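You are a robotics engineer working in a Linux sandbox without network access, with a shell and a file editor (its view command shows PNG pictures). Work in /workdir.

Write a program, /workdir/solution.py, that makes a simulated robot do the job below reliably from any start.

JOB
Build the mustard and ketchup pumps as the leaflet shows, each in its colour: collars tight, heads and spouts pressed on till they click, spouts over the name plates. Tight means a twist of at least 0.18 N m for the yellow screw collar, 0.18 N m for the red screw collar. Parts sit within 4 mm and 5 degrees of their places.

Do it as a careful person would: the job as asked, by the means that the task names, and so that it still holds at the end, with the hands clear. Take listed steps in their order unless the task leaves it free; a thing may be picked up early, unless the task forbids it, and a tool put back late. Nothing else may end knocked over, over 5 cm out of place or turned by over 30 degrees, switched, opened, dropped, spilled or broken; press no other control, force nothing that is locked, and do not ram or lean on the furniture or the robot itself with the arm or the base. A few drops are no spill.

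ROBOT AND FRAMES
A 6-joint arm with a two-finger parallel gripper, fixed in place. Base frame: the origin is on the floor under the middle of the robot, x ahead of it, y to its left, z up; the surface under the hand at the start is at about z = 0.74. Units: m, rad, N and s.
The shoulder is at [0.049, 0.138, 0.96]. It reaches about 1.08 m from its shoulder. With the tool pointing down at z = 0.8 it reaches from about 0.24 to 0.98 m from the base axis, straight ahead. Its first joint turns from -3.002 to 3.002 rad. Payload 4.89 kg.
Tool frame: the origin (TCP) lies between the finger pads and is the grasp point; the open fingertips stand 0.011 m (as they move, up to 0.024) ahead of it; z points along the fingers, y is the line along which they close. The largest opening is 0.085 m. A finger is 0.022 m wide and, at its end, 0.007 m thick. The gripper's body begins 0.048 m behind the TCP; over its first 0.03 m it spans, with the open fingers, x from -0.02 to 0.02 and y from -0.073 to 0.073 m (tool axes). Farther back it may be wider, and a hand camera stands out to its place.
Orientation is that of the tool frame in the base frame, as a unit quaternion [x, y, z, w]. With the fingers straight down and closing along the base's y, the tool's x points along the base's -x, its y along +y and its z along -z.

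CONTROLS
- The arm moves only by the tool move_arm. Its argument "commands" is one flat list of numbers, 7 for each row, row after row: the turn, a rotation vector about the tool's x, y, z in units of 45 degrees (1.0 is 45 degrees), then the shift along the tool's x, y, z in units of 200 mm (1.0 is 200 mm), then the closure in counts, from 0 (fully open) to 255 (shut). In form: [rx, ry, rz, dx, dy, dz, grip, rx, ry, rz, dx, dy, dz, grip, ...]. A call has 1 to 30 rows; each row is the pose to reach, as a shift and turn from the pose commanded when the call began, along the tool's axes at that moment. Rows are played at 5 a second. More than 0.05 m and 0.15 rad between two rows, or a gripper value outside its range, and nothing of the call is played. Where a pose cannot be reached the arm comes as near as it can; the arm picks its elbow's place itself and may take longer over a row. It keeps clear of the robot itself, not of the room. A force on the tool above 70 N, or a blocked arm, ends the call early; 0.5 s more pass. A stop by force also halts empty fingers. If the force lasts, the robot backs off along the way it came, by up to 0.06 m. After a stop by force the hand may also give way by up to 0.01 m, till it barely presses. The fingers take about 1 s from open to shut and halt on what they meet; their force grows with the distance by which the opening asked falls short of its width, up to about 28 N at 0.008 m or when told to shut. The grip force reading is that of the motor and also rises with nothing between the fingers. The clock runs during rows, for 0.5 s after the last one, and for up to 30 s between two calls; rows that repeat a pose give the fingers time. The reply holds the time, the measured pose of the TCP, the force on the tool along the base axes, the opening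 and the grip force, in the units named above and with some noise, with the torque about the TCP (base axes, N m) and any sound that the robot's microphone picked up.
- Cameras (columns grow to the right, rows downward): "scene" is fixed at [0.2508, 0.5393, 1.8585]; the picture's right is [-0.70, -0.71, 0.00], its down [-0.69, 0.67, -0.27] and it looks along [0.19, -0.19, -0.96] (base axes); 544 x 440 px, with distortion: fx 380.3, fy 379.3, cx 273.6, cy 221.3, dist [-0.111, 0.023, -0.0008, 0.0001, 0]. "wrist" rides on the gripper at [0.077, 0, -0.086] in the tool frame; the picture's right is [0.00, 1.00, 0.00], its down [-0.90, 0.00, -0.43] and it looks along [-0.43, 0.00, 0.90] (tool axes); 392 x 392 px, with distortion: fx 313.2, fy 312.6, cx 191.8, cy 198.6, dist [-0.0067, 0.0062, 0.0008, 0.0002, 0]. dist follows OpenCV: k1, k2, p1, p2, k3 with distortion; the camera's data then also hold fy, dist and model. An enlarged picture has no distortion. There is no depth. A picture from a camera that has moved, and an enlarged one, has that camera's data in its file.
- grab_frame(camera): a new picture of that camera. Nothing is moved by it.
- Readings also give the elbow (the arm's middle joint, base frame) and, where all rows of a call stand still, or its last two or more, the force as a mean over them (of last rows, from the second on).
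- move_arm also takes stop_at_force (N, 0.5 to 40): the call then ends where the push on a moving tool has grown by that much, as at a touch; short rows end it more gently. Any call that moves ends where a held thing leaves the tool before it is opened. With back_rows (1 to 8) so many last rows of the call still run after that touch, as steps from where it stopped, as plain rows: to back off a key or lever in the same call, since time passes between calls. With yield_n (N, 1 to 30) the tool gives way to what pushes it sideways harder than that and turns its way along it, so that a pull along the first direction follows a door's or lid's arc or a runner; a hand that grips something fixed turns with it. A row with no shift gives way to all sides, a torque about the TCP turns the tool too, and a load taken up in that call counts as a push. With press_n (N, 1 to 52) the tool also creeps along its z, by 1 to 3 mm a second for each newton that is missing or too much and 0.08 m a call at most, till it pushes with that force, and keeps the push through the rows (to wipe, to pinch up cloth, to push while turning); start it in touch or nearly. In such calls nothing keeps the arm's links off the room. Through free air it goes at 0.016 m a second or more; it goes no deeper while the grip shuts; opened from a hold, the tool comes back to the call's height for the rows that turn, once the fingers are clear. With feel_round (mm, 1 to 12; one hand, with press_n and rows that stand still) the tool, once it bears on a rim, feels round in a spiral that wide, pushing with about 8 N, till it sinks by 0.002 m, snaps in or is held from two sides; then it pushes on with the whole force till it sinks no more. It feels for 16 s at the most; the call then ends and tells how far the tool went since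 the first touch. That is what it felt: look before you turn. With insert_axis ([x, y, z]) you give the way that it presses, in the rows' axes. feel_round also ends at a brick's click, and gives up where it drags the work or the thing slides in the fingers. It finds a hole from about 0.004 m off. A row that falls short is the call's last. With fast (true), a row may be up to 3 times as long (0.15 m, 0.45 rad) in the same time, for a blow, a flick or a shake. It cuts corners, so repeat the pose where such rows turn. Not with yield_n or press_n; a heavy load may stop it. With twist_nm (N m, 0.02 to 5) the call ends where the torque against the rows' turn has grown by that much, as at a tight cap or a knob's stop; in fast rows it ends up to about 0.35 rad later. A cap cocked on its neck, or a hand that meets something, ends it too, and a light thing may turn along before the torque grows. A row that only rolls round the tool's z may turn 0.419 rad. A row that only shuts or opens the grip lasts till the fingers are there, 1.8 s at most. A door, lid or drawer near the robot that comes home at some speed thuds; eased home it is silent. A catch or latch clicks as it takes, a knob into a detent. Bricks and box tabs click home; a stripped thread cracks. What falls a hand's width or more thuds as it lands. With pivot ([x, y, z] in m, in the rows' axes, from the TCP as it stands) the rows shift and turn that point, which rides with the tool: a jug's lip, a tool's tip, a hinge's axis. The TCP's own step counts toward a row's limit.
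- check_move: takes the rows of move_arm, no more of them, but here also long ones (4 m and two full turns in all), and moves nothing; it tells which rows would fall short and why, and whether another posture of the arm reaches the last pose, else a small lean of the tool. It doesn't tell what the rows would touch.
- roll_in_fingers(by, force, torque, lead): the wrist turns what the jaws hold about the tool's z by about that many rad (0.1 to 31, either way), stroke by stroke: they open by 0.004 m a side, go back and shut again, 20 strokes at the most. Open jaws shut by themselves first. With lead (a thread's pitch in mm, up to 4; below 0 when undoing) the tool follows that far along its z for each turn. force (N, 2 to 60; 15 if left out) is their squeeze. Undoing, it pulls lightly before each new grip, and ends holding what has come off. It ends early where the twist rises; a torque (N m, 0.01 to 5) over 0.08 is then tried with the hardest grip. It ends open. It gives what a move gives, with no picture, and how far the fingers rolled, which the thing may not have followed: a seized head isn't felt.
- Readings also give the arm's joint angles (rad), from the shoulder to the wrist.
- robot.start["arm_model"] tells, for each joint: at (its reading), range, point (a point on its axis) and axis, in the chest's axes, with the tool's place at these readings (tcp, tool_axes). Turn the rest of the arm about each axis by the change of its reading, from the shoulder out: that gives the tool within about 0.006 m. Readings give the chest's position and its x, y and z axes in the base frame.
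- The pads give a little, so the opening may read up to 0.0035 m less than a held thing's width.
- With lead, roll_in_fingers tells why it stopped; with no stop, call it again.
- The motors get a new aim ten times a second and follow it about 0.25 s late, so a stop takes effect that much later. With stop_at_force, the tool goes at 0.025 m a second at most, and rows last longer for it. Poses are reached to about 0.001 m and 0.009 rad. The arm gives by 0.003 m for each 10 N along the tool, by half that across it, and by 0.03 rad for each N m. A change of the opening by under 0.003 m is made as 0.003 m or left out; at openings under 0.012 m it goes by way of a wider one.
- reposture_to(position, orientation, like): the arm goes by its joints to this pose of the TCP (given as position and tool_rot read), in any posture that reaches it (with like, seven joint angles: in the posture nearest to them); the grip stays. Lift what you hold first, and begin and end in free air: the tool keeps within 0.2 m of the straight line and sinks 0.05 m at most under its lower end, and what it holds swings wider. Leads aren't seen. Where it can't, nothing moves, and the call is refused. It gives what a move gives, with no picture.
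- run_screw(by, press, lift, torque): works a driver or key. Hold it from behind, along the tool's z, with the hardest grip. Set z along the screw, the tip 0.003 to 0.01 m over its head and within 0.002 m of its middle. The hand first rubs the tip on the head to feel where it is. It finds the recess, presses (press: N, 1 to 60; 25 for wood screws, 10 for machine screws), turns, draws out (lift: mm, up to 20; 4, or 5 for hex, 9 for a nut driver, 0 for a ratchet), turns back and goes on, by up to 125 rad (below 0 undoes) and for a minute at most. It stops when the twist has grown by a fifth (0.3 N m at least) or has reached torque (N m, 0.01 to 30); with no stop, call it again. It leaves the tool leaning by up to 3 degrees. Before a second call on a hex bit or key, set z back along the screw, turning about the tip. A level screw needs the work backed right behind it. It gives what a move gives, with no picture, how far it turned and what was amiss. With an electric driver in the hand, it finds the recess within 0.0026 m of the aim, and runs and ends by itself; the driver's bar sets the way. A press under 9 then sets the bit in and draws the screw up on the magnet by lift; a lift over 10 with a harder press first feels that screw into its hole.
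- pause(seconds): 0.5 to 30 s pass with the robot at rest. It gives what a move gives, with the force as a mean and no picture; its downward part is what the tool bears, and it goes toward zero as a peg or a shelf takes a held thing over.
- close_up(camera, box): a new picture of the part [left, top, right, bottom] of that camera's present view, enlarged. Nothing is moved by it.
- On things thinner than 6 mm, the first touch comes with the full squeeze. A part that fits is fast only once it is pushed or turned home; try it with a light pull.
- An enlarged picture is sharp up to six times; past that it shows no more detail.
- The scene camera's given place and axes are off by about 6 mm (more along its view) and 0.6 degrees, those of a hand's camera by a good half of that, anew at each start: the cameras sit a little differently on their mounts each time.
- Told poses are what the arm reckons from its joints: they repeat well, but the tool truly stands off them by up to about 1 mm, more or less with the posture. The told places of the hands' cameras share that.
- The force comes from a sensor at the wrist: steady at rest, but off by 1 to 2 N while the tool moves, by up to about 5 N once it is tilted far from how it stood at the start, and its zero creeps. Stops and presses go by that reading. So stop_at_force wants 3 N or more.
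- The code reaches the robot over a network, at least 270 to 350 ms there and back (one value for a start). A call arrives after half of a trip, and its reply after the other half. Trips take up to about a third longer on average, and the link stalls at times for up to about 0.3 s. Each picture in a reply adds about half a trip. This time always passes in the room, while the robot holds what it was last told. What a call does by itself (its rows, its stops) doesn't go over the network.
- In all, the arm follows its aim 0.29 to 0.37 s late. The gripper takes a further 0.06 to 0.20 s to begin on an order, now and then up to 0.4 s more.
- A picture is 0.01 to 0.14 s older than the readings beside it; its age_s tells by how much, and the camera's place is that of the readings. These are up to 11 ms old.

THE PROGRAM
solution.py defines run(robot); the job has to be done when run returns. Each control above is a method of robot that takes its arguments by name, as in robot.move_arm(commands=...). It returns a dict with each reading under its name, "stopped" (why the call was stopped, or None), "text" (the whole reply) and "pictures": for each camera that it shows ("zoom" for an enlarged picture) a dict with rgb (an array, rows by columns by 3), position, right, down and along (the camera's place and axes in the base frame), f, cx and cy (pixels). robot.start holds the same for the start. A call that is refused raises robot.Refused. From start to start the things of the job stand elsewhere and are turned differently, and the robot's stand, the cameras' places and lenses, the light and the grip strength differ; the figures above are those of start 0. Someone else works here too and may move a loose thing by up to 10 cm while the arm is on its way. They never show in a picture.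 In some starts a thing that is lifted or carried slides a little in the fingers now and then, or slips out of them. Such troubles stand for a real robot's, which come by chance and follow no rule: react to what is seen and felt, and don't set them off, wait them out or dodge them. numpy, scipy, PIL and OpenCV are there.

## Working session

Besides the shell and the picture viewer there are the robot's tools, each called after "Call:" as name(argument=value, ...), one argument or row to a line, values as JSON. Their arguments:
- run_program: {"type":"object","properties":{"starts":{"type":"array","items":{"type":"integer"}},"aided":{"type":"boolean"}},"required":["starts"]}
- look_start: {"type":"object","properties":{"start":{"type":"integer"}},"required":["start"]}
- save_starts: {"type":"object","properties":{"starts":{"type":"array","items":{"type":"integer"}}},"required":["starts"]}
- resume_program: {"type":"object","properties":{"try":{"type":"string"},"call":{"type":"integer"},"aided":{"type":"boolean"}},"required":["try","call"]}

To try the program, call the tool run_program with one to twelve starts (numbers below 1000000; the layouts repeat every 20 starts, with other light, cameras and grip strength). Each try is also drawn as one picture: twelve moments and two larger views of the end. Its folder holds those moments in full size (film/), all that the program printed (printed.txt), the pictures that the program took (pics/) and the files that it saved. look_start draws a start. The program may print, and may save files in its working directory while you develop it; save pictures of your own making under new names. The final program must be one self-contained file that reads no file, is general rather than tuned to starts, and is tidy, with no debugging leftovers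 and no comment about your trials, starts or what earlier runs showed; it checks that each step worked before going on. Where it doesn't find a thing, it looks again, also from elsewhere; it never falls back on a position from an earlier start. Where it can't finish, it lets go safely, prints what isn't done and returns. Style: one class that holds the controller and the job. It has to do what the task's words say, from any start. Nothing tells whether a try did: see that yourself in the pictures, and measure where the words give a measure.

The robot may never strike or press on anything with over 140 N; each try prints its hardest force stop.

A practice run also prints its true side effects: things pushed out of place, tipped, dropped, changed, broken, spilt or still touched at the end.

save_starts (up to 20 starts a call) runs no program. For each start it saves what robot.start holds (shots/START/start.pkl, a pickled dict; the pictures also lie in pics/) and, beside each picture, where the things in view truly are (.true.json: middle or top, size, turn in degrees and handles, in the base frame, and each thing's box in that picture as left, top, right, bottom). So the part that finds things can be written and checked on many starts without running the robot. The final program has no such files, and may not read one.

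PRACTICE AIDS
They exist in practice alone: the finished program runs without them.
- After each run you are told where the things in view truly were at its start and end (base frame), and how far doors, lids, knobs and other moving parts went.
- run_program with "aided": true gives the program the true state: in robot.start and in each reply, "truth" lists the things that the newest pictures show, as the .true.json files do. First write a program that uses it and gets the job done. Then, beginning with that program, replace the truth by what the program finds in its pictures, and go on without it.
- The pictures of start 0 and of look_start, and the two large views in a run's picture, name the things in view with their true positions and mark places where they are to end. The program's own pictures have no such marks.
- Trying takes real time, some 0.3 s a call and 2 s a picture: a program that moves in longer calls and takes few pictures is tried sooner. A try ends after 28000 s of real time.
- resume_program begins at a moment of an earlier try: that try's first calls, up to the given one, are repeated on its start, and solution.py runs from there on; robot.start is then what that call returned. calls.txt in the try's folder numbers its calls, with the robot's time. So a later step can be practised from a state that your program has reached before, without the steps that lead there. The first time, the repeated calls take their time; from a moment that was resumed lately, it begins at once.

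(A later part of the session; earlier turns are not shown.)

```bash
cd /workdir && cat src/b_see.py
```

```text
class PumpBuilder:
    """The arm's controller and the job."""

    def __init__(self, robot):
        self.robot = robot
        self.things = []
        self.pumps = {colour: {} for colour in COLOURS}
        self.table = None
        self.held = None
        self.hold = None
        self.clicked = False
        self.mount_error = np.eye(4)
        self.white = np.ones(3, np.float32)
        self.tries = np.random.default_rng(0).normal(size=(1500, 12))
        self.tries[0] = 0
        self.note(robot.start)
        self.lens = self.view_from(robot.start['pictures']['wrist'])
        self.mount = inverse(self.tool) @ self.lens.camera
        self.aperture = WIDEST
        self.aim = self.tool

    def note(self, reply):
        self.tool = pose(reply['position'], Rotation.from_quat(reply['tool_rot']).as_rotvec())
        self.opening = reply['grip_width']
        self.clicked |= any(sound in str(reply.get('heard')) for sound in ('snap', 'click'))
        if self.held:
            self.held.pose = self.tool @ inverse(self.hold.tool)
        return reply

    def others(self, *but):
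        """The things whose places are known, apart from some."""
        return [thing for thing in self.things
                if not thing.lost and not any(thing is other for other in but)]

    def built(self):
        return [part for pump in self.pumps.values() for part in pump.values()]

    # ------------------------------------------------------------------------------ pictures

    def view_from(self, picture):
        axes = np.c_[picture['right'], picture['down'], picture['along']]
        image = cv2.GaussianBlur(picture['rgb'].astype(np.float32), (0, 0), 0.8)
        return SimpleNamespace(
            image=image, paint=paint_of(image / self.white),
            camera=pose(picture['position'], Rotation.from_matrix(axes).as_rotvec()),
            focal=np.array([picture['f'], picture.get('fy', picture['f'])]),
            centre=np.array([picture['cx'], picture['cy']]),
            dist=picture.get('dist', np.zeros(5)), tool=self.tool, opening=self.opening)

    def photo(self, *things):
        """A picture from the wrist, enlarged on some things or else whole."""
        self.note(self.robot.pause(seconds=0.5))
        if not things:
            return self.view_from(self.robot.grab_frame(camera='wrist')['pictures']['wrist'])
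        self.lens.camera = self.tool @ self.mount
        points = np.vstack([carried(t.pose, SHAPES[t.kind].skin) for t in things])
        size = self.lens.image.shape[0]
        pixels = self.project(self.lens, points).clip(0, size)
        low, high = pixels.min(axis=0), pixels.max(axis=0)
        half = int(np.clip((high - low).max() / 2 + 25, 50, size / 2))
        u, v = np.clip((low + high) / 2, half, size - half).astype(int).tolist()
        reply = self.robot.close_up(camera='wrist', box=[u - half, v - half, u + half, v + half])
        return self.view_from(reply['pictures']['zoom'])

    def camera_of(self, view):
        return view.camera @ self.mount_error

    def project(self, view, points):
        camera = self.camera_of(view)
        local = (points - camera[:3, 3]) @ camera[:3, :3]
        flat = local[..., :2] / local[..., 2:].clip(1e-3)
        k1, k2, p1, p2, k3 = view.dist
        r2 = np.sum(flat ** 2, axis=-1, keepdims=True).clip(0, 2)
        scale = 1 + r2 * (k1 + r2 * (k2 + r2 * k3)) + 2 * (flat @ (p2, p1))[..., None]
        return ((flat * scale + r2 * (p2, p1)) * view.focal + view.centre).astype(np.float32)

    def sample(self, view, layers, points):
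        pixels = self.project(view, points).reshape(len(points), -1, 2)
        values = cv2.remap(layers, pixels, None, cv2.INTER_LINEAR, borderMode=cv2.BORDER_REPLICATE)
        return values.reshape(*points.shape[:-1], -1)

    @staticmethod
    def unhidden(points, eye, hiders):
        """Which points no solid hides from the eye; hiders are (solids, frame, margin)."""
        sight = unit(eye - points)[:, None] * np.geomspace(2 * MM, 0.2, 30)[:, None]
        free = np.ones(len(points), bool)
        for solids, frame, margin in hiders:
            free &= distance_to(solids, frame, points[:, None] + sight).min(axis=1) > margin
        return free

    def visible(self, thing, view, points):
        """Which of a thing's points a picture shows."""
        hiders = [(SHAPES[thing.kind].solids, thing.pose, -0.4 * MM),
                  (fingers(view.opening), view.tool, 0.5 * MM)]
        hiders += [(SHAPES[other.kind].solids, other.pose, -0.4 * MM) for other in self.others(thing)
                   if self.gap(thing, other) < 0.1]
        pixels = self.project(view, points)
        shown = np.all((pixels > 4) & (pixels < np.array(view.image.shape[1::-1]) - 5), axis=1)
        if shown.any():
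            shown[shown] = self.unhidden(points[shown], self.camera_of(view)[:3, 3], hiders)
        return shown

    @staticmethod
    def middle(thing):
        return carried(thing.pose, SHAPES[thing.kind].middle[None])[0]

    def gap(self, one, other):
        """The room between the balls that enclose two things."""
        return (np.linalg.norm(self.middle(one) - self.middle(other))
                - SHAPES[one.kind].radius - SHAPES[other.kind].radius)

    @staticmethod
    def contour(thing, eye):
        """Points and tangents of a thing's edges and flanks, as seen from the eye."""
        form = SHAPES[thing.kind]
        curves = [*form.edges, *(form.soft_edges if thing.pose[2, 2] < 0.98 else ())]
        for start, end, diameter in form.tubes:
            axis = unit(np.subtract(end, start))
            toward = (eye - thing.pose[:3, 3]) @ thing.pose[:3, :3] / MM - start
            toward -= axis * (toward @ axis)
            sin = diameter / 2 / max(np.linalg.norm(toward), diameter)
            for cos in np.sqrt(1 - sin ** 2) * np.array([-1, 1]):
                flank = diameter / 2 * (cos * np.cross(axis, unit(toward)) + sin * unit(toward))
                curves.append(line(start + flank, end + flank))
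        curves = np.vstack(curves)
        points = carried(thing.pose, curves[:, :3] * MM)
        tangents = curves[:, 3:] @ thing.pose[:3, :3].T
        broadside = np.linalg.norm(np.cross(unit(eye - points), tangents), axis=1) > 0.2
        return points[broadside], tangents[broadside]

    def edges_near(self, view, points, tangents, normals, reach):
        """Offsets and strengths of the clearest edges across each point of a contour."""
        pixel = np.linalg.norm(points - view.camera[:3, 3], axis=1).mean() / view.focal[0]
        step = max(pixel / 2, reach / 80)
        across = np.arange(-int(reach / step) - 8, int(reach / step) + 9) * step
        along = np.linspace(-1, 1, 5) * max(0.6 * MM, 1.5 * pixel)
        grid = (points[:, None, None] + across[:, None, None] * normals[:, None, None]
                + along[:, None] * tangents[:, None, None])
        profile = self.sample(view, view.image, grid).mean(axis=2)
        slope = np.linalg.norm(profile[:, 2:] - profile[:, :-2], axis=2) * max(pixel / step, 1) / 2
        before, here, after = slope[:, :-2], slope[:, 1:-1], slope[:, 2:]
        summit = ((after - before) / (2 * here - before - after).clip(1e-6)).clip(-1, 1) / 2
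        rival = cv2.dilate(here, np.ones((1, 2 * int(4 * pixel / step) + 1), np.uint8))
        strength = ((here > before) & (here >= after)) * here ** 2 / (here ** 2 + 9)
        strength *= np.sqrt(here / rival.clip(1e-6))
        best = np.argsort(-strength, axis=1)[:, :8]
        return (np.take_along_axis(across[2:-2] + step * summit, best, axis=1),
                np.take_along_axis(strength, best, axis=1), np.full(len(points), pixel))

    def fit(self, thing, views, spread, pivot=None, mount_spread=(0,) * 6):
        """Moves a thing's pose onto the edges in some pictures; tells how well it matches.

        The spreads are the expected errors (mm and degrees) of the thing, along and about the
        axes of the pivot, and of the camera on its mount.
        """
        pivot = pose(thing.pose[:3, 3]) if pivot is None else pivot
        spread = np.r_[spread, mount_spread] * np.tile(np.repeat([MM, DEG], 3), 2)
        extent = max(spread[:3].max(), spread[3:6].max() * SHAPES[thing.kind].radius, spread[6:9].max())
        moved, match, scatter = np.zeros(12), 0.0, 1.0
        while scatter * extent > 0.2 * MM:
            rows = []
            for view in views:
                camera = self.camera_of(view)
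                points, tangents = self.contour(thing, camera[:3, 3])
                shown = self.visible(thing, view, points)
                if shown.sum() < 8:
                    continue
                points, tangents = points[shown], tangents[shown]
                normals = unit(np.cross(camera[:3, 3] - points, tangents))
                slopes = [sign * vectors @ frame[:3, :3] for sign, frame in ((1, pivot), (-1, camera))
                          for vectors in (normals, np.cross(points - frame[:3, 3], normals))]
                reach = 3 * scatter * extent + 1 * MM
                rows.append((np.hstack(slopes) * spread,
                             *self.edges_near(view, points, tangents, normals, reach)))
            thing.seen = sum(len(row[0]) for row in rows)
            if not rows:
                return 0.0
            step, match = self.align(*map(np.concatenate, zip(*rows)), moved, scatter, extent)
            moved += step
            step = step * spread
            shifted = pivot @ pose(step[:3], step[3:6])
            thing.pose = shifted @ inverse(pivot) @ thing.pose
            pivot = shifted
            self.mount_error = self.mount_error @ pose(step[6:9], step[9:])
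            scatter *= 0.55
        return match

    def align(self, slopes, offsets, strengths, pixels, moved, scatter, extent):
        """The step, in spreads, that best lays a contour on edges: searched, then solved."""
        blur = np.maximum(max(0.4 * scatter * extent, 0.25 * MM), 0.6 * pixels)[:, None]

        def pull(shift, some=slice(None)):
            miss = (shift[..., None] - offsets[some]) / blur[some]
            return strengths[some] * np.exp(-0.5 * miss ** 2)

        some = slice(None, None, 1 + len(slopes) // 160)
        tries = self.tries * scatter
        merit = pull(tries @ slopes[some].T, some).max(axis=2).mean(axis=1)
        step = tries[np.argmax(merit - 0.004 * np.sum((moved + tries) ** 2, axis=1))]
        for _ in range(4):
            pulls = pull(slopes @ step)
            wanted = np.take_along_axis(offsets, pulls.argmax(axis=1)[:, None], axis=1)[:, 0]
            weighted = slopes.T * pulls.max(axis=1) / (1.2 * MM) ** 2
            step = np.linalg.solve(weighted @ slopes + np.eye(12), weighted @ wanted - moved)
        return step, pull(slopes @ step).max(axis=1).mean()

    @staticmethod
    def spots(thing):
        """Points on a thing's painted surfaces, by the channel of their paint."""
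        spots = {}
        for solid in SHAPES[thing.kind].solids:
            if solid.paint:
                channel = PAINTS.index(thing.colour if solid.paint == 'own' else solid.paint)
                points = skin([solid], max(4 * MM, solid.half.max() / 6))
                spots.setdefault(channel, []).append(carried(thing.pose, points))
        return {channel: np.vstack(points) for channel, points in spots.items()}

    def shown_spots(self, thing, view):
        """The spots that face the camera and that nothing hides."""
        eye = self.camera_of(view)[:3, 3]
        for channel, points in self.spots(thing).items():
            outward = points + 2 * MM * unit(eye - points)
            facing = distance_to(SHAPES[thing.kind].solids, thing.pose, outward) > 0.7 * MM
            points = points[facing & self.visible(thing, view, points)]
            if len(points):
                yield channel, points

    def paint_match(self, thing, views):
        """The share of a thing's visible surface that has the paint it should."""
        plain, chrome = [np.full(4, 0.35)], [np.ones(8)]
        for view in views:
            for channel, points in self.shown_spots(thing, view):
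                hits = chrome if PAINTS[channel] == 'chrome' else plain
                hits.append(self.sample(view, view.paint, points)[:, channel])
        return np.concatenate(plain).mean() * np.concatenate(chrome).mean() ** 0.5

    def chart(self, views, corner, cells, cell, level):
        """The edges (as doubled angles) and the paints that pictures show on a level plane."""
        total = np.zeros((cells[1], cells[0], len(PAINTS) + 3), np.float32)
        plane = np.array([[cell, 0, corner[0]], [0, cell, corner[1]], [0, 0, level], [0, 0, 1]])
        for view in views:
            camera = self.camera_of(view)
            free = np.ones(view.image.shape[:2], np.float32)
            hiders = [(solid, view.tool) for solid in fingers(view.opening)]
            hiders += [(solid, t.pose) for t in self.others() for solid in SHAPES[t.kind].solids]
            for solid, frame in hiders:
                points = carried(frame, skin([solid], max(solid.corner, solid.half.max() / 2)))
                if points[:, 2].max() > level + 5 * MM:
                    points[:, 2] = points[:, 2].clip(level)
                    pixels = self.project(view, points).clip(-3000, 3000).astype(np.int32)
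                    cv2.fillConvexPoly(free, cv2.convexHull(pixels), 0)
            lens = np.c_[np.diag(np.r_[view.focal, 0])[:, :2], np.r_[view.centre, 1]]
            warp = lens @ inverse(camera)[:3] @ plane
            soft = cv2.GaussianBlur(view.image, (0, 0), 0.4 * cell * view.focal[0] / (camera[2, 3] - level))
            image, paint, free = (
                cv2.warpPerspective(layer, warp, cells, flags=cv2.INTER_LINEAR | cv2.WARP_INVERSE_MAP)
                for layer in (soft, view.paint, free))
            dx, dy = (cv2.Sobel(image, -1, *order, scale=1 / 8) for order in ((1, 0), (0, 1)))
            xx, yy, xy = (np.einsum('ijk,ijk->ij', *pair) for pair in ((dx, dx), (dy, dy), (dx, dy)))
            edges = np.dstack([yy - xx, -2 * xy]) / (xx + yy + 60)[..., None]
            total += np.dstack([edges, paint, free]) * cv2.erode(free, None)[..., None]
        return np.ascontiguousarray(np.moveaxis(total[..., :-1] / total[..., -1:].clip(0.5), -1, 0))

    def stencil(self, thing, level_step):
        """A thing from straight above: its edge points with their directions, and its spots."""
        eye = thing.pose[:3, 3] + 5 * UP
        hiders = [(SHAPES[thing.kind].solids, thing.pose, -0.4 * MM)]
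        points, tangents = self.contour(thing, eye)
        shown = self.unhidden(points, eye, hiders)
        groups = {None: np.c_[points, np.arctan2(tangents[:, 1], tangents[:, 0])][shown]}
        for channel, points in self.spots(thing).items():
            inside = distance_to(hiders[0][0], thing.pose, points - 3 * MM * UP) < -1 * MM
            shown = self.unhidden(points, eye, hiders) & inside
            groups[channel] = np.c_[points, 0 * shown][shown]
        for key, rows in groups.items():
            rows[:, 2] = TABLE + np.round((rows[:, 2] - TABLE) / level_step) * level_step
            most = 70 if key is None else 24
            groups[key] = rows[np.linspace(0, len(rows) - 1, min(most, len(rows))).astype(int)]
        return {key: rows for key, rows in groups.items() if len(rows)}

    @staticmethod
    def stencil_score(stencil, charts, yaw, cell, rim):
        """How well a stencil, turned by a yaw, matches the charts at every place inside their rim."""
        score = 1
        for channel, rows in stencil.items():
            total = 0
            places = np.round(carried(yawed(yaw), rows[:, :3])[:, :2] / cell).astype(int) + rim
            for (x, y), (level, angle) in zip(places, rows[:, 2:].tolist()):
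                window = charts(level)[:, y:y - 2 * rim, x:x - 2 * rim]
                if channel is None:
                    total += window[0] * np.float32(np.cos(2 * (angle + yaw)))
                    total += window[1] * np.float32(np.sin(2 * (angle + yaw)))
                else:
                    total += window[2 + channel]
            score *= (total.clip(0) / len(rows)) ** (1 if channel is None else 1 / max(len(stencil) - 1, 1))
        return score

    def candidates(self, kind, colour, views, area, rests):
        """Guesses, the likeliest first, at a thing that rests in an area in one of some ways."""
        form = SHAPES[kind]
        cell = np.clip(form.radius / 26, 2 * MM, 5 * MM)
        rim = int(form.radius / cell) + 3
        corner = np.array(area[:2])
        cells = tuple((((area[2:] - corner) / cell).astype(int) + 2 * rim).tolist())
        charts = lru_cache(60)(partial(self.chart, views, corner - rim * cell, cells, cell))
        guesses = []
        for rest in rests:
            stencil = self.stencil(thing_at(kind, colour, rest), 1.5 * cell)
            period = form.period if abs(rest[2, 2]) > 0.99 else 2 * np.pi
            best = best_yaw = np.float32(0)
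            for yaw in np.arange(0, period or 0.01, min(1.6 * cell / form.radius, 0.15)):
                score = self.stencil_score(stencil, charts, yaw, cell, rim)
                best, best_yaw = np.maximum(best, score), np.where(score > best, yaw, best_yaw)
            for y, x in np.argwhere((best == cv2.dilate(best, np.ones((9, 9)))) & (best > 0.08)):
                place = pose((*(corner + cell * np.array([x, y])), 0), (0, 0, best_yaw[y, x]))
                guesses.append(thing_at(kind, colour, place @ rest, merit=best[y, x]))
        return (guess for guess in by_merit(guesses) if self.plausible(guess))

    def plausible(self, guess):
        """Whether a thing could be there: on the table or on another thing, and not inside one."""
        middle = self.middle(guess)
        points = carried(guess.pose, SHAPES[guess.kind].skin)
        drop = points[:, 2].min() - TABLE
        for other in self.others():
            if self.gap(guess, other) < 0.01:
                solids = SHAPES[other.kind].solids
                if np.mean(distance_to(solids, other.pose, 0.7 * points + 0.3 * middle) < 0) > 0.15:
                    return False
                drop = min(drop, distance_to(solids, other.pose, points).min())
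        return drop < 8 * MM and self.on_table(middle, -0.01)

    def outline_table(self, views):
        """The outline of the table's top, as a convex polygon."""
        cell, corner = 8 * MM, np.array(WORK_AREA[:2]) - 0.2
        green = self.chart(views, corner, (175, 240), cell, TABLE)[2 + PAINTS.index('table')] > 0.6
        green = cv2.morphologyEx(green.astype(np.uint8), cv2.MORPH_OPEN, np.ones((5, 5)))
        if green.sum() < 2000:
            raise RuntimeError('the table was not found')
        return (corner + cell * cv2.convexHull(cv2.findNonZero(green))).astype(np.float32)

    def on_table(self, point, margin):
        return cv2.pointPolygonTest(self.table, tuple(point[:2]), True) > margin

    def find(self, kind, colour, views, inclines=(0,)):
        """Guesses, the best first, at a thing anywhere on the table."""
        guesses = list(islice(self.candidates(kind, colour, views, WORK_AREA, ways_to_lie(kind, inclines)),
                              8 * len(inclines)))
        for guess in guesses:
            guess.merit *= self.paint_match(guess, views)
        guesses = by_merit(guesses)[:3 * len(inclines)]
        for guess in guesses:
            guess.merit *= self.fit(guess, views, (3, 3, 0, 0, 0, 2))
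        return by_merit(guesses)

    def in_blocks(self, kind, colour):
        """Guesses at a plunger or a spout in the free holes of the drying blocks."""
        guesses = [thing_at(kind, colour, block.pose @ pose(np.array(hole) * MM, (0, 0, yaw)))
                   for block in self.others() if block.kind == 'block'
                   for hole in BLOCK_HOLES.get(kind, ())
                   for yaw in ((0, np.pi) if SHAPES[kind].period else (0,))]
        return [guess for guess in guesses
                if all(np.linalg.norm((guess.pose - other.pose)[:3, 3]) > 0.01
                       for other in self.others() if other.kind == kind)]

    def weigh(self, guesses, views, spread):
        """Fits guesses to some pictures; gives those that differ, by the edges that bear them out."""
        guesses = [guess for guess in guesses if self.paint_match(guess, views) > 0.1]
        for guess in guesses:
            guess.match = self.fit(guess, views, spread, pose(self.middle(guess)))
            guess.paint = self.paint_match(guess, views)
            likelihood = 1.15 if guess.pose[2, 2] > 0.99 else 1
            sunk = TABLE - carried(guess.pose, SHAPES[guess.kind].skin)[:, 2].min()
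            guess.merit = (guess.seen * (guess.match - 0.2) * min(0.4 + guess.paint, 1) * likelihood
                           * np.interp(sunk, (2 * MM, 8 * MM), (1, 0.5)))
        kept = []
        for guess in by_merit(guesses):
            if not any(self.alike(guess, other) for other in kept):
                kept.append(guess)
        return kept

    def alike(self, one, other):
        """Whether two guesses at a thing come to the same."""
        change = inverse(one.pose) @ other.pose
        return (np.linalg.norm(self.middle(one) - self.middle(other)) < 6 * MM and change[2, 2] > 0.98
                and (SHAPES[one.kind].period < 2 * np.pi or change[0, 0] > 0.95))

    def find_in_block(self, kind, colour, views):
        """Guesses, the best first, at a part standing in a drying block."""
        guesses = self.weigh(self.in_blocks(kind, colour), views, (1.5, 1.5, 0, 1, 1, 4))
        return sorted((guess for guess in guesses if guess.match > 0.45),
                      key=lambda guess: -guess.match * min(guess.paint, 0.3))
```

```bash
cd /workdir && cat src/c_move.py
```

```text
    # ------------------------------------------------------------------------------ moving

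    @staticmethod
    def between(start, goal, shares):
        """Poses along a way on which the last joint keeps off its limits.

        A short way is straight; a long one curves round the robot.
        """
        roll = np.diff(arm_at(np.array([start, goal])).roll)[0]
        swing = turn_of(inverse(start) @ goal @ yawed(-roll))
        poses = np.array([start @ pose(turn=share * swing) @ yawed(share * roll) for share in shares])
        poses[:, :3, 3] = start[:3, 3] + shares[:, None] * (goal - start)[:3, 3]
        if np.linalg.norm((goal - start)[:2, 3]) > 0.12:
            first, last = (complex(*(end[:3, 3] - SHOULDER)[:2]) for end in (start, goal))
            places = first * (last / first) ** shares
            poses[:, :2, 3] = SHOULDER[:2] + np.c_[places.real, places.imag]
        return poses

    def way(self, start, goal, shift, turn):
        """Poses from start to goal, in steps of at most that shift and turn."""
        poses = self.between(start, goal, np.linspace(0, 1, 11))
        steps = inverse(poses[:-1]) @ poses[1:]
        count = int(10 * max(np.linalg.norm(steps[:, :3, 3], axis=1).max() / shift,
                             np.linalg.norm(turn_of(steps), axis=1).max() / turn)) + 1
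        return self.between(start, goal, np.arange(1, count + 1) / count)

    def play(self, poses, **options):
        """One call of the arm through some poses, with the grip as it is asked to be."""
        strained = np.linalg.norm((self.aim - self.tool)[:3, 3]) > 2.5 * MM
        steps = inverse(self.aim if strained else self.tool) @ poses
        closure = round(255 * (1 - self.aperture / WIDEST))
        rows = np.c_[turn_of(steps) / (45 * DEG), steps[:, :3, 3] / 0.2, np.full(len(steps), closure)]
        reply = self.note(self.robot.move_arm(commands=rows.ravel().tolist(), **options))
        fell_short = 'out of reach' in reply['text']
        guarded = options and not reply['stopped'] and not fell_short
        self.aim = poses[-1] if guarded else self.tool
        if self.held and self.opening < self.hold.width - 6 * MM:
            self.lose('it slipped out of the fingers')
        if reply['stopped'] and self.held and 'force' not in reply['stopped']:
            self.lose(reply['stopped'])
        if fell_short or (reply['stopped'] and not options):
            raise RuntimeError(f"the arm did not get there ({reply['stopped']})")
        return reply

    def lose(self, why):
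        part, self.held = self.held, None
        part.lost = True
        raise RuntimeError(f'the {part.kind} was lost: {why}')

    def move(self, goal, force=None):
        """Moves the tool straight to a pose; with a force, slowly and only up to that touch."""
        options = {'stop_at_force': force} if force else {}
        shift = 5 * MM if force else 30 * MM if self.held else 42 * MM
        poses = self.way(self.tool, goal, shift, 0.13)
        for chunk in np.array_split(poses, 1 + len(poses) // (30 if force else 22)):
            reply = self.play(chunk, **options)
            if reply['stopped']:
                break
        return reply

    def settle(self, goal):
        """Moves to a pose and takes out what error is left."""
        for _ in range(3):
            self.move(goal)
            error = inverse(goal) @ self.tool
            if np.linalg.norm(error[:3, 3]) < 0.5 * MM and np.linalg.norm(turn_of(error)) < 0.005:
                break

    def set_grip(self, aperture):
        self.aperture = min(aperture, WIDEST)
        return self.play(self.tool[None])

    def hand_points(self, opening, laden):
        """Points on the hand and its load, in the tool frame."""
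        hand = hand_skin(round(opening, 3))
        if not laden:
            return hand
        return np.vstack([hand, carried(inverse(self.hold.tool), SHAPES[self.held.kind].skin)])

    def clearance(self, tools, opening, laden=False, close_to=()):
        """The least room round the arm, the hand and its load at each pose; -1 out of reach.

        The fingertips may all but touch the table and the things that they work on.
        """
        arm = arm_at(tools)
        hand = self.hand_points(opening, laden)
        points = np.concatenate([carried(tools, hand), arm.balls], axis=1)
        radii = np.broadcast_to(np.r_[3 * MM * (hand[:, 2] < -45 * MM), arm.radii], points.shape[:2])
        tips = np.broadcast_to(np.r_[hand[:, 2] > finger_reach(opening) - 16 * MM, arm.radii < 0], radii.shape)
        room = points[..., 2] - TABLE - radii
        room += 8 * MM * (tips & (room > 1 * MM))
        for thing in self.others(self.held):
            near = np.linalg.norm(points - self.middle(thing), axis=2) - radii < SHAPES[thing.kind].radius + 0.03
            gaps = distance_from(thing, points[near]) - radii[near]
            if any(thing is other for other in close_to):
                gaps += 8 * MM * (tips[near] & (gaps > 1 * MM))
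            room[near] = np.minimum(room[near], gaps)
        return np.where(arm.in_reach, room.min(axis=1).clip(-0.5, 0.03), -1)

    def raised(self, tool, height):
        """The pose lifted till all in the hand is above a height, and moved in or out to be in reach."""
        points = self.hand_points(self.opening, bool(self.held))
        tool = lifted(tool, max(0, height - carried(tool, points)[:, 2].min()))
        inward = unit((SHOULDER - tool[:3, 3]) * (1, 1, 0))
        ways = np.arange(-0.25, 0.255, 0.01)
        options = np.array([pose(inward * way) @ tool for way in ways])
        well_in_reach = np.convolve(arm_at(options).in_reach, np.ones(5), 'same') == 5
        return options[np.argmin(np.abs(ways) - well_in_reach)]

    def travel(self, goal):
        """Goes to a pose by the lowest way that is clear; the empty hand stays over all parts."""
        routes = []
        for height in np.arange(0.045 if self.held else 0.17, 0.34, 0.04):
            stops = [self.tool, self.raised(self.tool, TABLE + height), self.raised(goal, TABLE + height), goal]
            poses = np.vstack([self.way(a, b, 15 * MM, 0.12) for a, b in zip(stops, stops[1:])])
            rooms = self.clearance(poses, self.opening, laden=bool(self.held))
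            rooms = rooms[np.argmax(rooms > -1):]
            room = -1 if rooms.min() == -1 else rooms[2:-2].min(initial=25 * MM)
            routes.append((room - 0.02 * height, room, stops))
            if room >= 25 * MM:
                break
        _, room, stops = max(routes, key=lambda route: route[0])
        if room <= 0:
            raise RuntimeError('no clear way was found')
        for before, stop in zip(stops, stops[1:]):
            if not np.allclose(before, stop, atol=1e-4):
                self.move(stop)

    def viewpoint(self, target, heading, pitch, distance):
        """The tool pose from which the camera looks at a point."""
        ahead = pose(turn=np.full(3, 120 * DEG / np.sqrt(3)))
        camera = pose(target) @ yawed(heading) @ pitched(pitch) @ ahead @ pose((0, 0, -distance))
        return camera @ inverse(self.mount)

    def look_at(self, target, turn, pitch, distance, lowest, *things):
        """Takes a picture of a point, as nearly from the given side as the arm can; or None."""
        heading = np.arctan2(*(target - SHOULDER)[1::-1])
        options = np.array([self.viewpoint(target, heading + share * turn * DEG,
                                           (pitch + change) * DEG, distance + farther)
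                            for share in (1, 0.6, 0) for change in (0, -7, 7, -14, -21, -28)
                            for farther in (0, 0.05, 0.1)])
        usable = (self.clearance(options, self.opening) > 0.025) & (options[:, 2, 3] > lowest)
        if not usable.any():
            return None
        self.travel(options[np.argmax(usable)])
        return self.photo(*things)

    def look_round(self, target, turns, pitch, distance, *things):
        """Pictures of a point from several sides."""
        views = [self.look_at(target, turn, pitch, distance, TABLE + 0.19, *things) for turn in turns]
        return [view for view in views if view]
```

```bash
cd /workdir && cat src/d_job.py
```

```text
    # ------------------------------------------------------------------------------ finding

    def sweep(self, round_):
        """Pictures of the whole table from above; every round looks from other places."""
        turn, shift = ((0, 0), (60, 0.12), (-60, -0.12))[round_]
        views = []
        for row, x in enumerate((0.46, 0.72, 0.98)):
            for y in (-0.3, 0.02, 0.34, 0.66)[::-1 if row % 2 else 1]:
                target = np.array([x - abs(shift) / 2, y + shift, TABLE])
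                views.append(self.look_at(target, turn, 78, 0.51, TABLE + 0.33))
        return [view for view in views if view]

    def locate(self, kind, colour, sweeps):
        """Adds a thing to the known ones, sweeping the table again while it is not found."""
        find = self.find_in_block if kind in BLOCK_HOLES else self.find
        while not (found := find(kind, colour, sum(sweeps, []))) or found[0].merit < 0.1 / len(sweeps):
            if len(sweeps) == 3:
                raise LookupError(f'a {kind} was not found')
            sweeps.append(self.sweep(len(sweeps)))
        self.things.append(found[0])
        return found[0]

    def calibrate(self, stand):
        """Finds how the camera sits on its mount and its colour cast, from views of the stand."""
        views = [self.look_at(self.middle(stand), turn, pitch, distance, TABLE + 0.2, stand)
                 for turn, pitch, distance in ((-130, 65, 0.33), (-55, 80, 0.29), (0, 48, 0.34),
                                               (65, 65, 0.36), (135, 65, 0.31))]
        views = [view for view in views if view]
        if not any(self.fit(stand, views, (5, 5, 0, 0, 0, 1.5), None, (4, 4, 8, 0.4, 0.4, 0.4)) > least
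                   for least in (0.65, 0.65, 0.5)):
            raise RuntimeError('the camera could not be calibrated on the stand')
        steel = np.vstack([self.sample(view, view.image, points) for view in views
                           for channel, points in self.shown_spots(stand, view) if PAINTS[channel] == 'pale'])
        steel = steel[(steel.min(axis=1) > 70) & (steel.max(axis=1) < 240)]
        if len(steel) > 20:
            self.white = np.median(steel / steel.mean(axis=1, keepdims=True), axis=0)

    def survey(self):
        """Finds every thing of the job."""
        self.move(self.raised(self.tool, TABLE + 0.36))
        sweeps = [self.sweep(0)]
        self.table = self.outline_table(sweeps[0])
        stand = self.locate('stand', None, sweeps)
        leaflet = self.locate('leaflet', None, sweeps)
        self.calibrate(stand)
        for view in sum(sweeps, []):
            view.paint = paint_of(view.image / self.white)
        self.fit(leaflet, sweeps[0], (10, 10, 0, 0, 0, 1))
        for pump in self.pumps.values():
            pump['stand'] = stand
        for kind in ('block', 'well', 'barrel'):
            for _ in COLOURS:
                self.locate(kind, None, sweeps)
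        for kind in ('plate', 'collar', 'head'):
            for colour in COLOURS:
                self.locate(kind, colour, sweeps)
        views = []
        for block in [thing for thing in self.things if thing.kind == 'block']:
            pair = self.look_round(self.middle(block) + 0.05 * UP, (-30, 30), 55, 0.33)
            self.fit(block, pair, (2, 2, 0, 0, 0, 1))
            views += pair
        for kind in BLOCK_HOLES:
            for colour in COLOURS:
                self.locate(kind, colour, [views])

    def confirm(self, thing, view, shift=3, rise=0.3):
        """Refines a thing's pose from a picture; it is lost if that does not show it there."""
        before = thing.pose
        standing = thing.pose[2, 2] > np.cos(6 * DEG)
        lean = 0.2 if standing and thing.kind not in BLOCK_HOLES and rise < 1 else 1.2
        yaw = 0 if standing and not SHAPES[thing.kind].period else 3
        pivot = None if standing else pose(self.middle(thing))
        match = self.fit(thing, [view], (shift, shift, rise, lean, lean, yaw), pivot)
        if match < 0.33 or self.paint_match(thing, [view]) < 0.1:
            thing.pose, thing.lost = before, True
            raise RuntimeError(f'the {thing.kind} is not where it was expected')

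    def lay_down(self, guess, views):
        """Lets a guess sink into a stable pose on its support, if the pictures allow that."""
        points = carried(guess.pose, SHAPES[guess.kind].skin)
        centre = points.mean(axis=0)
        level = min(TABLE + np.array(LEDGES) * MM, key=lambda level: abs(points[:, 2].min() - level))
        if abs(points[:, 2].min() - level) > 4 * MM:
            return
        leans = np.linspace(-3, 3, 25) * DEG
        turns = np.array([pose(turn=(x, y, 0)) for x in leans for y in leans])
        frame = pose(-centre) @ guess.pose
        for _ in range(8):
            heights = -carried(turns @ frame, SHAPES[guess.kind].skin)[..., 2].min(axis=1)
            frame = turns[heights.argmin()] @ frame
        place = pose((*centre[:2], level + heights.min()))
        laid = thing_at(guess.kind, guess.colour, place @ frame)
        if self.fit(laid, views, (1.5, 1.5, 0, 0, 0, 2), place) > 0.7 * guess.match:
            guess.pose = laid.pose

    def search_at(self, part, place):
        """Looks for a part near a place, however it may lie; tells whether it was found."""
        views = self.look_round(np.r_[place[:2], TABLE], (0, 70, -70), 75, 0.42)
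        area = (*(place[:2] - 0.16), *(place[:2] + 0.16))
        rests = [rest for height in LEDGES
                 for rest in ways_to_lie(part.kind, range(0, 181, 30 if height else 15), height)]
        found = list(self.candidates(part.kind, part.colour, views, area, rests))
        guesses = [thing_at(part.kind, part.colour, part.pose), *self.in_blocks(part.kind, part.colour)]
        for low, high, most in ((0.99, 2, 3), (0.3, 0.99, 5), (-0.3, 0.3, 8), (-0.9, -0.3, 4), (-2, -0.9, 3)):
            guesses += [guess for guess in found if low <= guess.pose[2, 2] < high][:most]
        guesses += [thing_at(part.kind, part.colour, self.seat(part.kind, colour)) for colour, pump
                    in self.pumps.items() if STEPS[part.kind].parent in pump and part.kind not in pump]
        guesses = self.weigh(guesses, views, (3, 3, 4, 5, 5, 5))
        while guesses and guesses[0].match > 0.3:
            spot = self.middle(guesses[0])
            rivals = [guess for guess in guesses if np.linalg.norm(self.middle(guess) - spot) < 0.06]
            guesses = [guess for guess in guesses if np.linalg.norm(self.middle(guess) - spot) >= 0.06]
            close = self.look_round(spot, (-75, 0, 75), 60, 0.33, *rivals[:6])
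            best = next(iter(self.weigh(rivals[:6], close, (2, 2, 2, 4, 4, 4))), None)
            if best and best.match > 0.39:
                self.lay_down(best, close)
                part.pose, part.lost = best.pose, False
                return True
        return False

    def search(self, part):
        """Finds a lost part again: nearby first, then all over the table."""
        if self.search_at(part, self.middle(part)):
            return
        for round_ in range(3):
            guesses = self.find(part.kind, part.colour, self.sweep(round_), (0, 60, 90, 180))
            if any(self.search_at(part, self.middle(guess)) for guess in guesses[:2]):
                return
        raise LookupError(f'the {part.kind} was not found again')

    def search_stand(self, stand):
        """Finds the stand again, with all that is built on it."""
        for part in self.built():
            part.lost = True
        if not (found := next(iter(self.find('stand', None, self.sweep(0))), None)):
            raise LookupError('the stand was not found again')
        self.fit(found, self.look_round(self.middle(found), (-60, 60), 65, 0.36), (3, 3, 0, 0, 0, 1))
        change = found.pose @ inverse(stand.pose)
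        for part in self.things:
            if any(part is other for other in self.built()):
                part.pose, part.lost = change @ part.pose, False

    # ------------------------------------------------------------------------------ planning

    def seat(self, kind, colour):
        """Where a part belongs, going by what it is put on."""
        pump, plan = self.pumps[colour], STEPS[kind]
        parent = pump[plan.parent]
        side = -1 if colour == 'yellow' else 1
        x, y, _ = carried(parent.pose, plan.mouth[None] * (side, 1, 1))[0]
        yaw = yaw_of(pump['stand'].pose)
        if SHAPES[parent.kind].period:
            twist = (yaw_of(parent.pose) - yaw + np.pi / 2) % np.pi - np.pi / 2
            yaw += twist / 2 if kind == 'spout' else twist
        return pose((x, y, plan.seat), (0, 0, yaw))

    def in_place(self, part, colour):
        """Whether a part, as it was last seen, is home on its seat."""
        error = inverse(self.seat(part.kind, colour)) @ part.pose
        right_way_round = SHAPES[part.kind].period < 2 * np.pi or error[0, 0] > 0.9
        down = part.clicked if STEPS[part.kind].click else error[2, 3] < 3 * MM
        return down and right_way_round and error[2, 2] > 0.99 and np.linalg.norm(error[:3, 3]) < 12 * MM

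    def effort(self, tools, room):
        """The cost of working at some poses: tilt, turning of the wrist and want of room."""
        tilt = angle_between(tools[:, :3, 2], -UP)
        roll = arm_at(tools).roll
        cost = ((tilt / (30 * DEG)) ** 2 + 4 * (1 - room.clip(max=0.02) / 0.02) ** 2
                + 0.05 * np.abs(roll - arm_at(self.tool[None]).roll) + 0.04 * roll ** 2)
        return np.where(room > 2.5 * MM, cost, np.inf)

    def landing(self, part, hold, colour):
        """The cost and the turn of the easiest way to bring a part, so held, to its seat."""
        plan = STEPS[part.kind]
        seat = self.seat(part.kind, colour)
        yaws = np.arange(0, 2 * np.pi - 0.01, SHAPES[part.kind].period or 15 * DEG)
        tools = np.array([seat @ yawed(yaw) @ hold.tool for yaw in yaws])
        poised = lifted(tools, plan.stroke)
        room = np.min([self.clearance(poses, hold.width + 14 * MM, close_to=self.pumps[colour].values())
                       for poses in (tools, backed(tools, 0.04), backed(tools, 0.08),
                                     poised, backed(poised, 0.06))], axis=0)
        cost = self.effort(tools, room)
        return cost.min(), yaws[cost.argmin()]

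    def holds_for(self, part, spare=20 * MM):
        """The grips with which a part can be taken, the easiest first.

        The fingers come with some opening to spare, and with less where there is no room for it.
        """
        options = []
        supports = [part] + [thing for thing in self.things if thing.kind in ('block', 'stand')]
        tilts = np.array([DOWNWARD @ pitched(tilt * DEG) for tilt in range(-180, 180, 5)])
        for rank, (point, width, depth, closings) in enumerate(GRIPS[part.kind]):
            centre, width = pose(np.array(point) * MM), width * MM
            forward = pose((0, 0, depth * MM - finger_reach(width)))
            holds = np.concatenate([centre @ closing @ tilts @ forward for closing in closings])
            tools = part.pose @ holds
            slant = np.abs(tools[:, 2, 1])
            possible = ((tools[:, 2, 2] < -np.cos(STEEPEST)) & (slant < min(slant.min() + 0.15, 0.7))
                        & arm_at(tools).in_reach & arm_at(lifted(tools, 0.05)).in_reach)
            holds, tools = holds[possible], tools[possible]
            shut = distance_from(part, carried(tools, skin(fingers(width), 8 * MM))).min(axis=1)
            room = np.where(shut > -1.2 * MM, 0.03, 0)
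            for way in (0, 0.03, 0.06, 0.09):
                clear = room > 0
                room[clear] = np.minimum(room[clear], self.clearance(
                    backed(tools[clear], way), width + spare, close_to=supports))
            sight = angle_between((holds @ self.mount)[:, :3, 3] - centre[:3, 3], UP)
            costs = self.effort(tools, room) + 0.3 * rank + (1 - sight / (30 * DEG)).clip(0)
            options += [SimpleNamespace(cost=cost, tool=hold, width=width, spare=spare, centre=centre[:3, 3])
                        for cost, hold in zip(costs, holds) if cost < np.inf]
        if not options and spare > 8 * MM:
            return self.holds_for(part, 8 * MM)
        return sorted(options, key=lambda hold: hold.cost)

    def choose_hold(self, part, colour):
        """The grip with which a part is most easily both taken and put in; or None."""
        best, least = None, np.inf
        for hold in self.holds_for(part):
            tilt = angle_between(hold.tool[:3, 2], -UP)
            if tilt < STEEPEST and hold.cost + 0.2 + (tilt / (30 * DEG)) ** 2 < least:
                total = hold.cost + self.landing(part, hold, colour)[0]
                if total < least:
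                    best, least = hold, total
        return best

    def free_place(self, part, hold, turn):
        """A pose on a clear part of the table at which a held part can be put, so turned; or None."""
        places = np.array([(x, y, TABLE) for x in np.arange(0.3, 0.8, 0.04) for y in np.arange(-0.5, 0.8, 0.04)
                           if self.on_table((x, y), 0.1) and 0.45 < np.hypot(x - SHOULDER[0], y) < 0.75])
        room = np.min([distance_to(SHAPES[thing.kind].solids, thing.pose, places)
                       for thing in self.others(part)], axis=0)
        merit = room.clip(max=0.16) - 0.1 * np.linalg.norm(places - part.pose[:3, 3], axis=1)
        rest = resting(part.kind, turn)
        for x, y, _ in places[np.argsort(-merit)[:6]]:
            poses = pose((x, y, 0)) @ ALL_ROUND @ rest
            tools = poses @ hold.tool
            room = np.min([self.clearance(frames, hold.width + 14 * MM, close_to=[part])
                           for frames in (tools, backed(tools, 0.08), lifted(tools, 0.05))], axis=0)
            cost = self.effort(tools, room)
            if cost.min() < np.inf:
                return poses[cost.argmin()]
        return None

    # ------------------------------------------------------------------------------ the job

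    def pick(self, part, hold):
        """Takes a part and lifts it clear."""
        self.set_grip(hold.width + hold.spare)
        self.travel(backed(part.pose @ hold.tool, 0.09))
        self.move(backed(part.pose @ hold.tool, 0.05))
        self.confirm(part, self.photo())
        if self.move(part.pose @ hold.tool, force=8)['stopped']:
            part.lost = True
            raise RuntimeError(f'the fingers met something at the {part.kind}')
        self.confirm(part, self.photo(part), shift=1.5)
        if np.linalg.norm((self.tool - part.pose @ hold.tool)[:3, 3]) > 1.2 * MM:
            self.move(part.pose @ hold.tool, force=8)
        self.set_grip(0)
        if abs(self.opening - hold.width + 1 * MM) > 4 * MM:
            self.set_grip(hold.width + hold.spare)
            part.lost = True
            raise RuntimeError(f'the fingers did not close on the {part.kind}')
        self.held, self.hold = part, hold
        part.origin = part.pose
        self.move(lifted(self.tool, 0.045))

    def measure_hold(self, view):
        """Finds how the part sits in the fingers."""
        part = self.held
        pivot = self.tool.copy()
        pivot[:3, 3] = carried(part.pose, self.hold.centre[None])[0]
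        fits = []
        for spread in ((1.5, 0.7, 1.5, 0.7, 2, 2), (5, 1, 5, 1, 8, 2), (8, 1, 8, 3, 16, 3)):
            part.pose = self.tool @ inverse(self.hold.tool)
            fits.append((self.fit(part, [view], spread, pivot) - 0.03 * len(fits), part.pose))
            if fits[-1][0] > 0.52:
                break
        match, frame = max(fits, key=lambda fit: fit[0])
        if match < 0.33:
            raise RuntimeError(f'the {part.kind} is not seen in the fingers')
        part.pose, self.hold.tool = frame, inverse(frame) @ self.tool

    def insert(self, colour, offset):
        """Brings the held part over its seat and lowers it; tells whether it went in.

        A spout that was taken lying is not pressed home yet: it is aimed with a fresh grip first.
        """
        part, plan = self.held, STEPS[self.held.kind]
        parent = self.pumps[colour][plan.parent]
        cost, yaw = self.landing(part, self.hold, colour)
        if cost == np.inf:
            raise RuntimeError(f'there is no room to put the {part.kind} in')

        def over_seat(height):
            return pose((*offset, height)) @ self.seat(part.kind, colour) @ yawed(yaw) @ self.hold.tool

        self.travel(backed(over_seat(plan.stroke), 0.06))
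        view = self.photo(part, parent)
        self.measure_hold(view)
        self.confirm(parent, view, shift=1.5)
        self.settle(over_seat(plan.stroke))
        self.clicked = False
        self.move(over_seat(-4 * MM), force=8)
        self.move(self.tool)
        if part.pose[2, 3] > plan.seat + (10 if plan.click else 2.5) * MM:
            self.move(over_seat(plan.stroke))
            return False
        if plan.click and (part.kind != 'spout' or part.origin[2, 2] > 0.9):
            for force in (26, 38):
                if not self.clicked:
                    self.move(over_seat(-16 * MM), force=force)
            self.move(self.tool)
        part.clicked = self.clicked
        return True

    def release(self):
        self.held = None
        self.set_grip(self.hold.width + min(self.hold.spare, 14 * MM))
        self.move(backed(self.tool, 0.08))

    def set_down(self, place):
        """Puts the held part down at a pose."""
        tool = place @ self.hold.tool
        self.travel(lifted(tool, 0.045))
        self.move(lifted(tool, -8 * MM), force=6)
        self.release()

    def shift(self, part):
        """Moves a part that cannot go straight to its seat into the open, as upright as it can be.

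        Where the part cannot be taken at all, it is a neighbour in the way that is moved.
        """
        holds = self.holds_for(part)
        for incline in (90, None) if part.kind in BLOCK_HOLES else (0, 70, 80, 87, None):
            if incline is None:
                options = [(hold, pose(turn=turn_of(part.pose))) for hold in holds]
            else:
                options = [(hold, pose(turn=angle * DEG * hold.tool[:3, 1])) for hold in holds
                           for angle in {incline, -incline} if abs(hold.tool[2, 1]) < 0.5]
            options = [(hold.cost + (tilt / (30 * DEG)) ** 2, hold, turn) for hold, turn in options
                       if (tilt := angle_between((turn @ hold.tool)[:3, 2], -UP)) < STEEPEST]
            for _, hold, turn in sorted(options, key=lambda option: option[0])[:60]:
                if (place := self.free_place(part, hold, turn)) is not None:
                    self.pick(part, hold)
                    self.measure_hold(self.photo(part))
                    self.set_down(place)
                    part.lost = place[2, 2] < 0.99
                    return
        for other in sorted(self.others(part, *self.built()), key=lambda other: self.gap(part, other)):
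            if other.kind in STEPS and other.kind not in BLOCK_HOLES and self.holds_for(other):
                other.lost = True
                in_the_way = len(self.holds_for(part)) > len(holds)
                other.lost = False
                if in_the_way:
                    return self.shift(other)
        raise RuntimeError(f'the {part.kind} cannot be reached')

    def fit_part(self, part, hold, colour):
        """Takes a part from where it is, puts it in its place and looks how it sits."""
        self.pick(part, hold)
        offsets = [(0, 0), (0, 0)] + [(size * np.cos(a), size * np.sin(a)) for size in (1.2 * MM, 2.2 * MM)
                                      for a in np.arange(4) * np.pi / 2]
        if not any(self.insert(colour, offset) for offset in offsets):
            raise RuntimeError(f'the {part.kind} did not go in')
        self.release()
        self.confirm(part, self.photo(part), shift=0.8, rise=2.5)

    def tighten(self, collar, colour):
        """Screws a collar down; tells whether it is tight."""
        point, width, depth, closings = GRIPS['collar'][0]
        neck = self.seat('barrel', colour)
        neck[2, 3] = collar.pose[2, 3] + point[2] * MM - depth * MM + finger_reach(width * MM)
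        tools = neck @ closings @ DOWNWARD
        near = [collar, *self.pumps[colour].values()]
        room = np.min([self.clearance(tools @ yawed(turn), 66 * MM, close_to=near)
                       for turn in np.linspace(0, 2.6, 8)], axis=0)
        cost = self.effort(tools, room) + 10 * (arm_at(tools).roll > 0.2)
        if cost.min() == np.inf:
            raise RuntimeError('there is no room to turn the collar')
        tool = tools[cost.argmin()]
        self.set_grip(64 * MM)
        self.travel(backed(tool, 0.06))
        self.move(tool, force=8)
        self.settle(tool)
        reply = self.note(self.robot.roll_in_fingers(by=16, force=15, torque=TIGHT_TWIST, lead=THREAD_PITCH))
        self.aim = self.tool
        self.move(backed(self.tool, 0.08))
        collar.pose[2, 3] = TIGHT_COLLAR_SEAT + 2 * MM
        self.confirm(collar, self.photo(collar), shift=0.8, rise=2.5)
        return 'rose to the torque' in reply['text'] and collar.pose[2, 3] < TIGHT_COLLAR_SEAT + 3.5 * MM

    def recover(self):
        """After a trouble: puts back what is held, or draws the empty hand back a little."""
        if self.held:
            self.set_down(self.held.origin)
        elif self.tool[2, 3] < TABLE + 0.2:
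            self.move(backed(self.tool, 0.05))

    def advance(self, part, colour):
        """Does the next thing that a part needs; tells whether its step is done."""
        if any(thing.lost for thing in self.built()):
            self.search_stand(self.pumps[colour]['stand'])
        for thing in self.things:
            if thing.lost:
                self.search(thing)
        if not self.in_place(part, colour):
            if hold := self.choose_hold(part, colour):
                self.fit_part(part, hold, colour)
            else:
                self.shift(part)
        return self.in_place(part, colour) and (part.kind != 'collar' or self.tighten(part, colour))

    def do_step(self, kind, colour):
        """One step of the leaflet for one pump, taken up again after whatever goes wrong."""
        loose = [thing for thing in self.others(*self.built())
                 if thing.kind == kind and thing.colour in (None, colour)]
        part = max(loose, key=lambda thing: thing.pose[1, 3])
        troubled = False
        for _ in range(8):
            try:
                if troubled:
                    self.recover()
                troubled = False
                if self.advance(part, colour):
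                    self.pumps[colour][kind] = part
                    return
            except (RuntimeError, self.robot.Refused) as trouble:
                print(f'{colour} {kind}: {trouble}')
                troubled = True
        raise RuntimeError(f'the {colour} {kind} could not be fitted')

    def clear_hand(self):
        """Lowers what is still held till it rests, lets go and lifts the hand clear."""
        if self.held:
            self.move(lifted(self.tool, TABLE - self.tool[2, 3]), force=6)
            self.release()
        self.move(self.raised(self.tool, TABLE + 0.3))

    def run(self):
        troubles = (RuntimeError, LookupError, self.robot.Refused)
        try:
            self.survey()
            for kind in STEPS:
                for colour in COLOURS:
                    self.do_step(kind, colour)
            print('Both pumps are built.')
        except troubles as trouble:
            left = [f'{colour} {kind}' for kind in STEPS for colour in COLOURS if kind not in self.pumps[colour]]
            print(f"Stopped: {trouble}. Not done: {', '.join(left)}.")
        try:
            self.clear_hand()
        except troubles as trouble:
            print(f'The hand could not be lifted clear: {trouble}.')


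def run(robot):
    PumpBuilder(robot).run()
```

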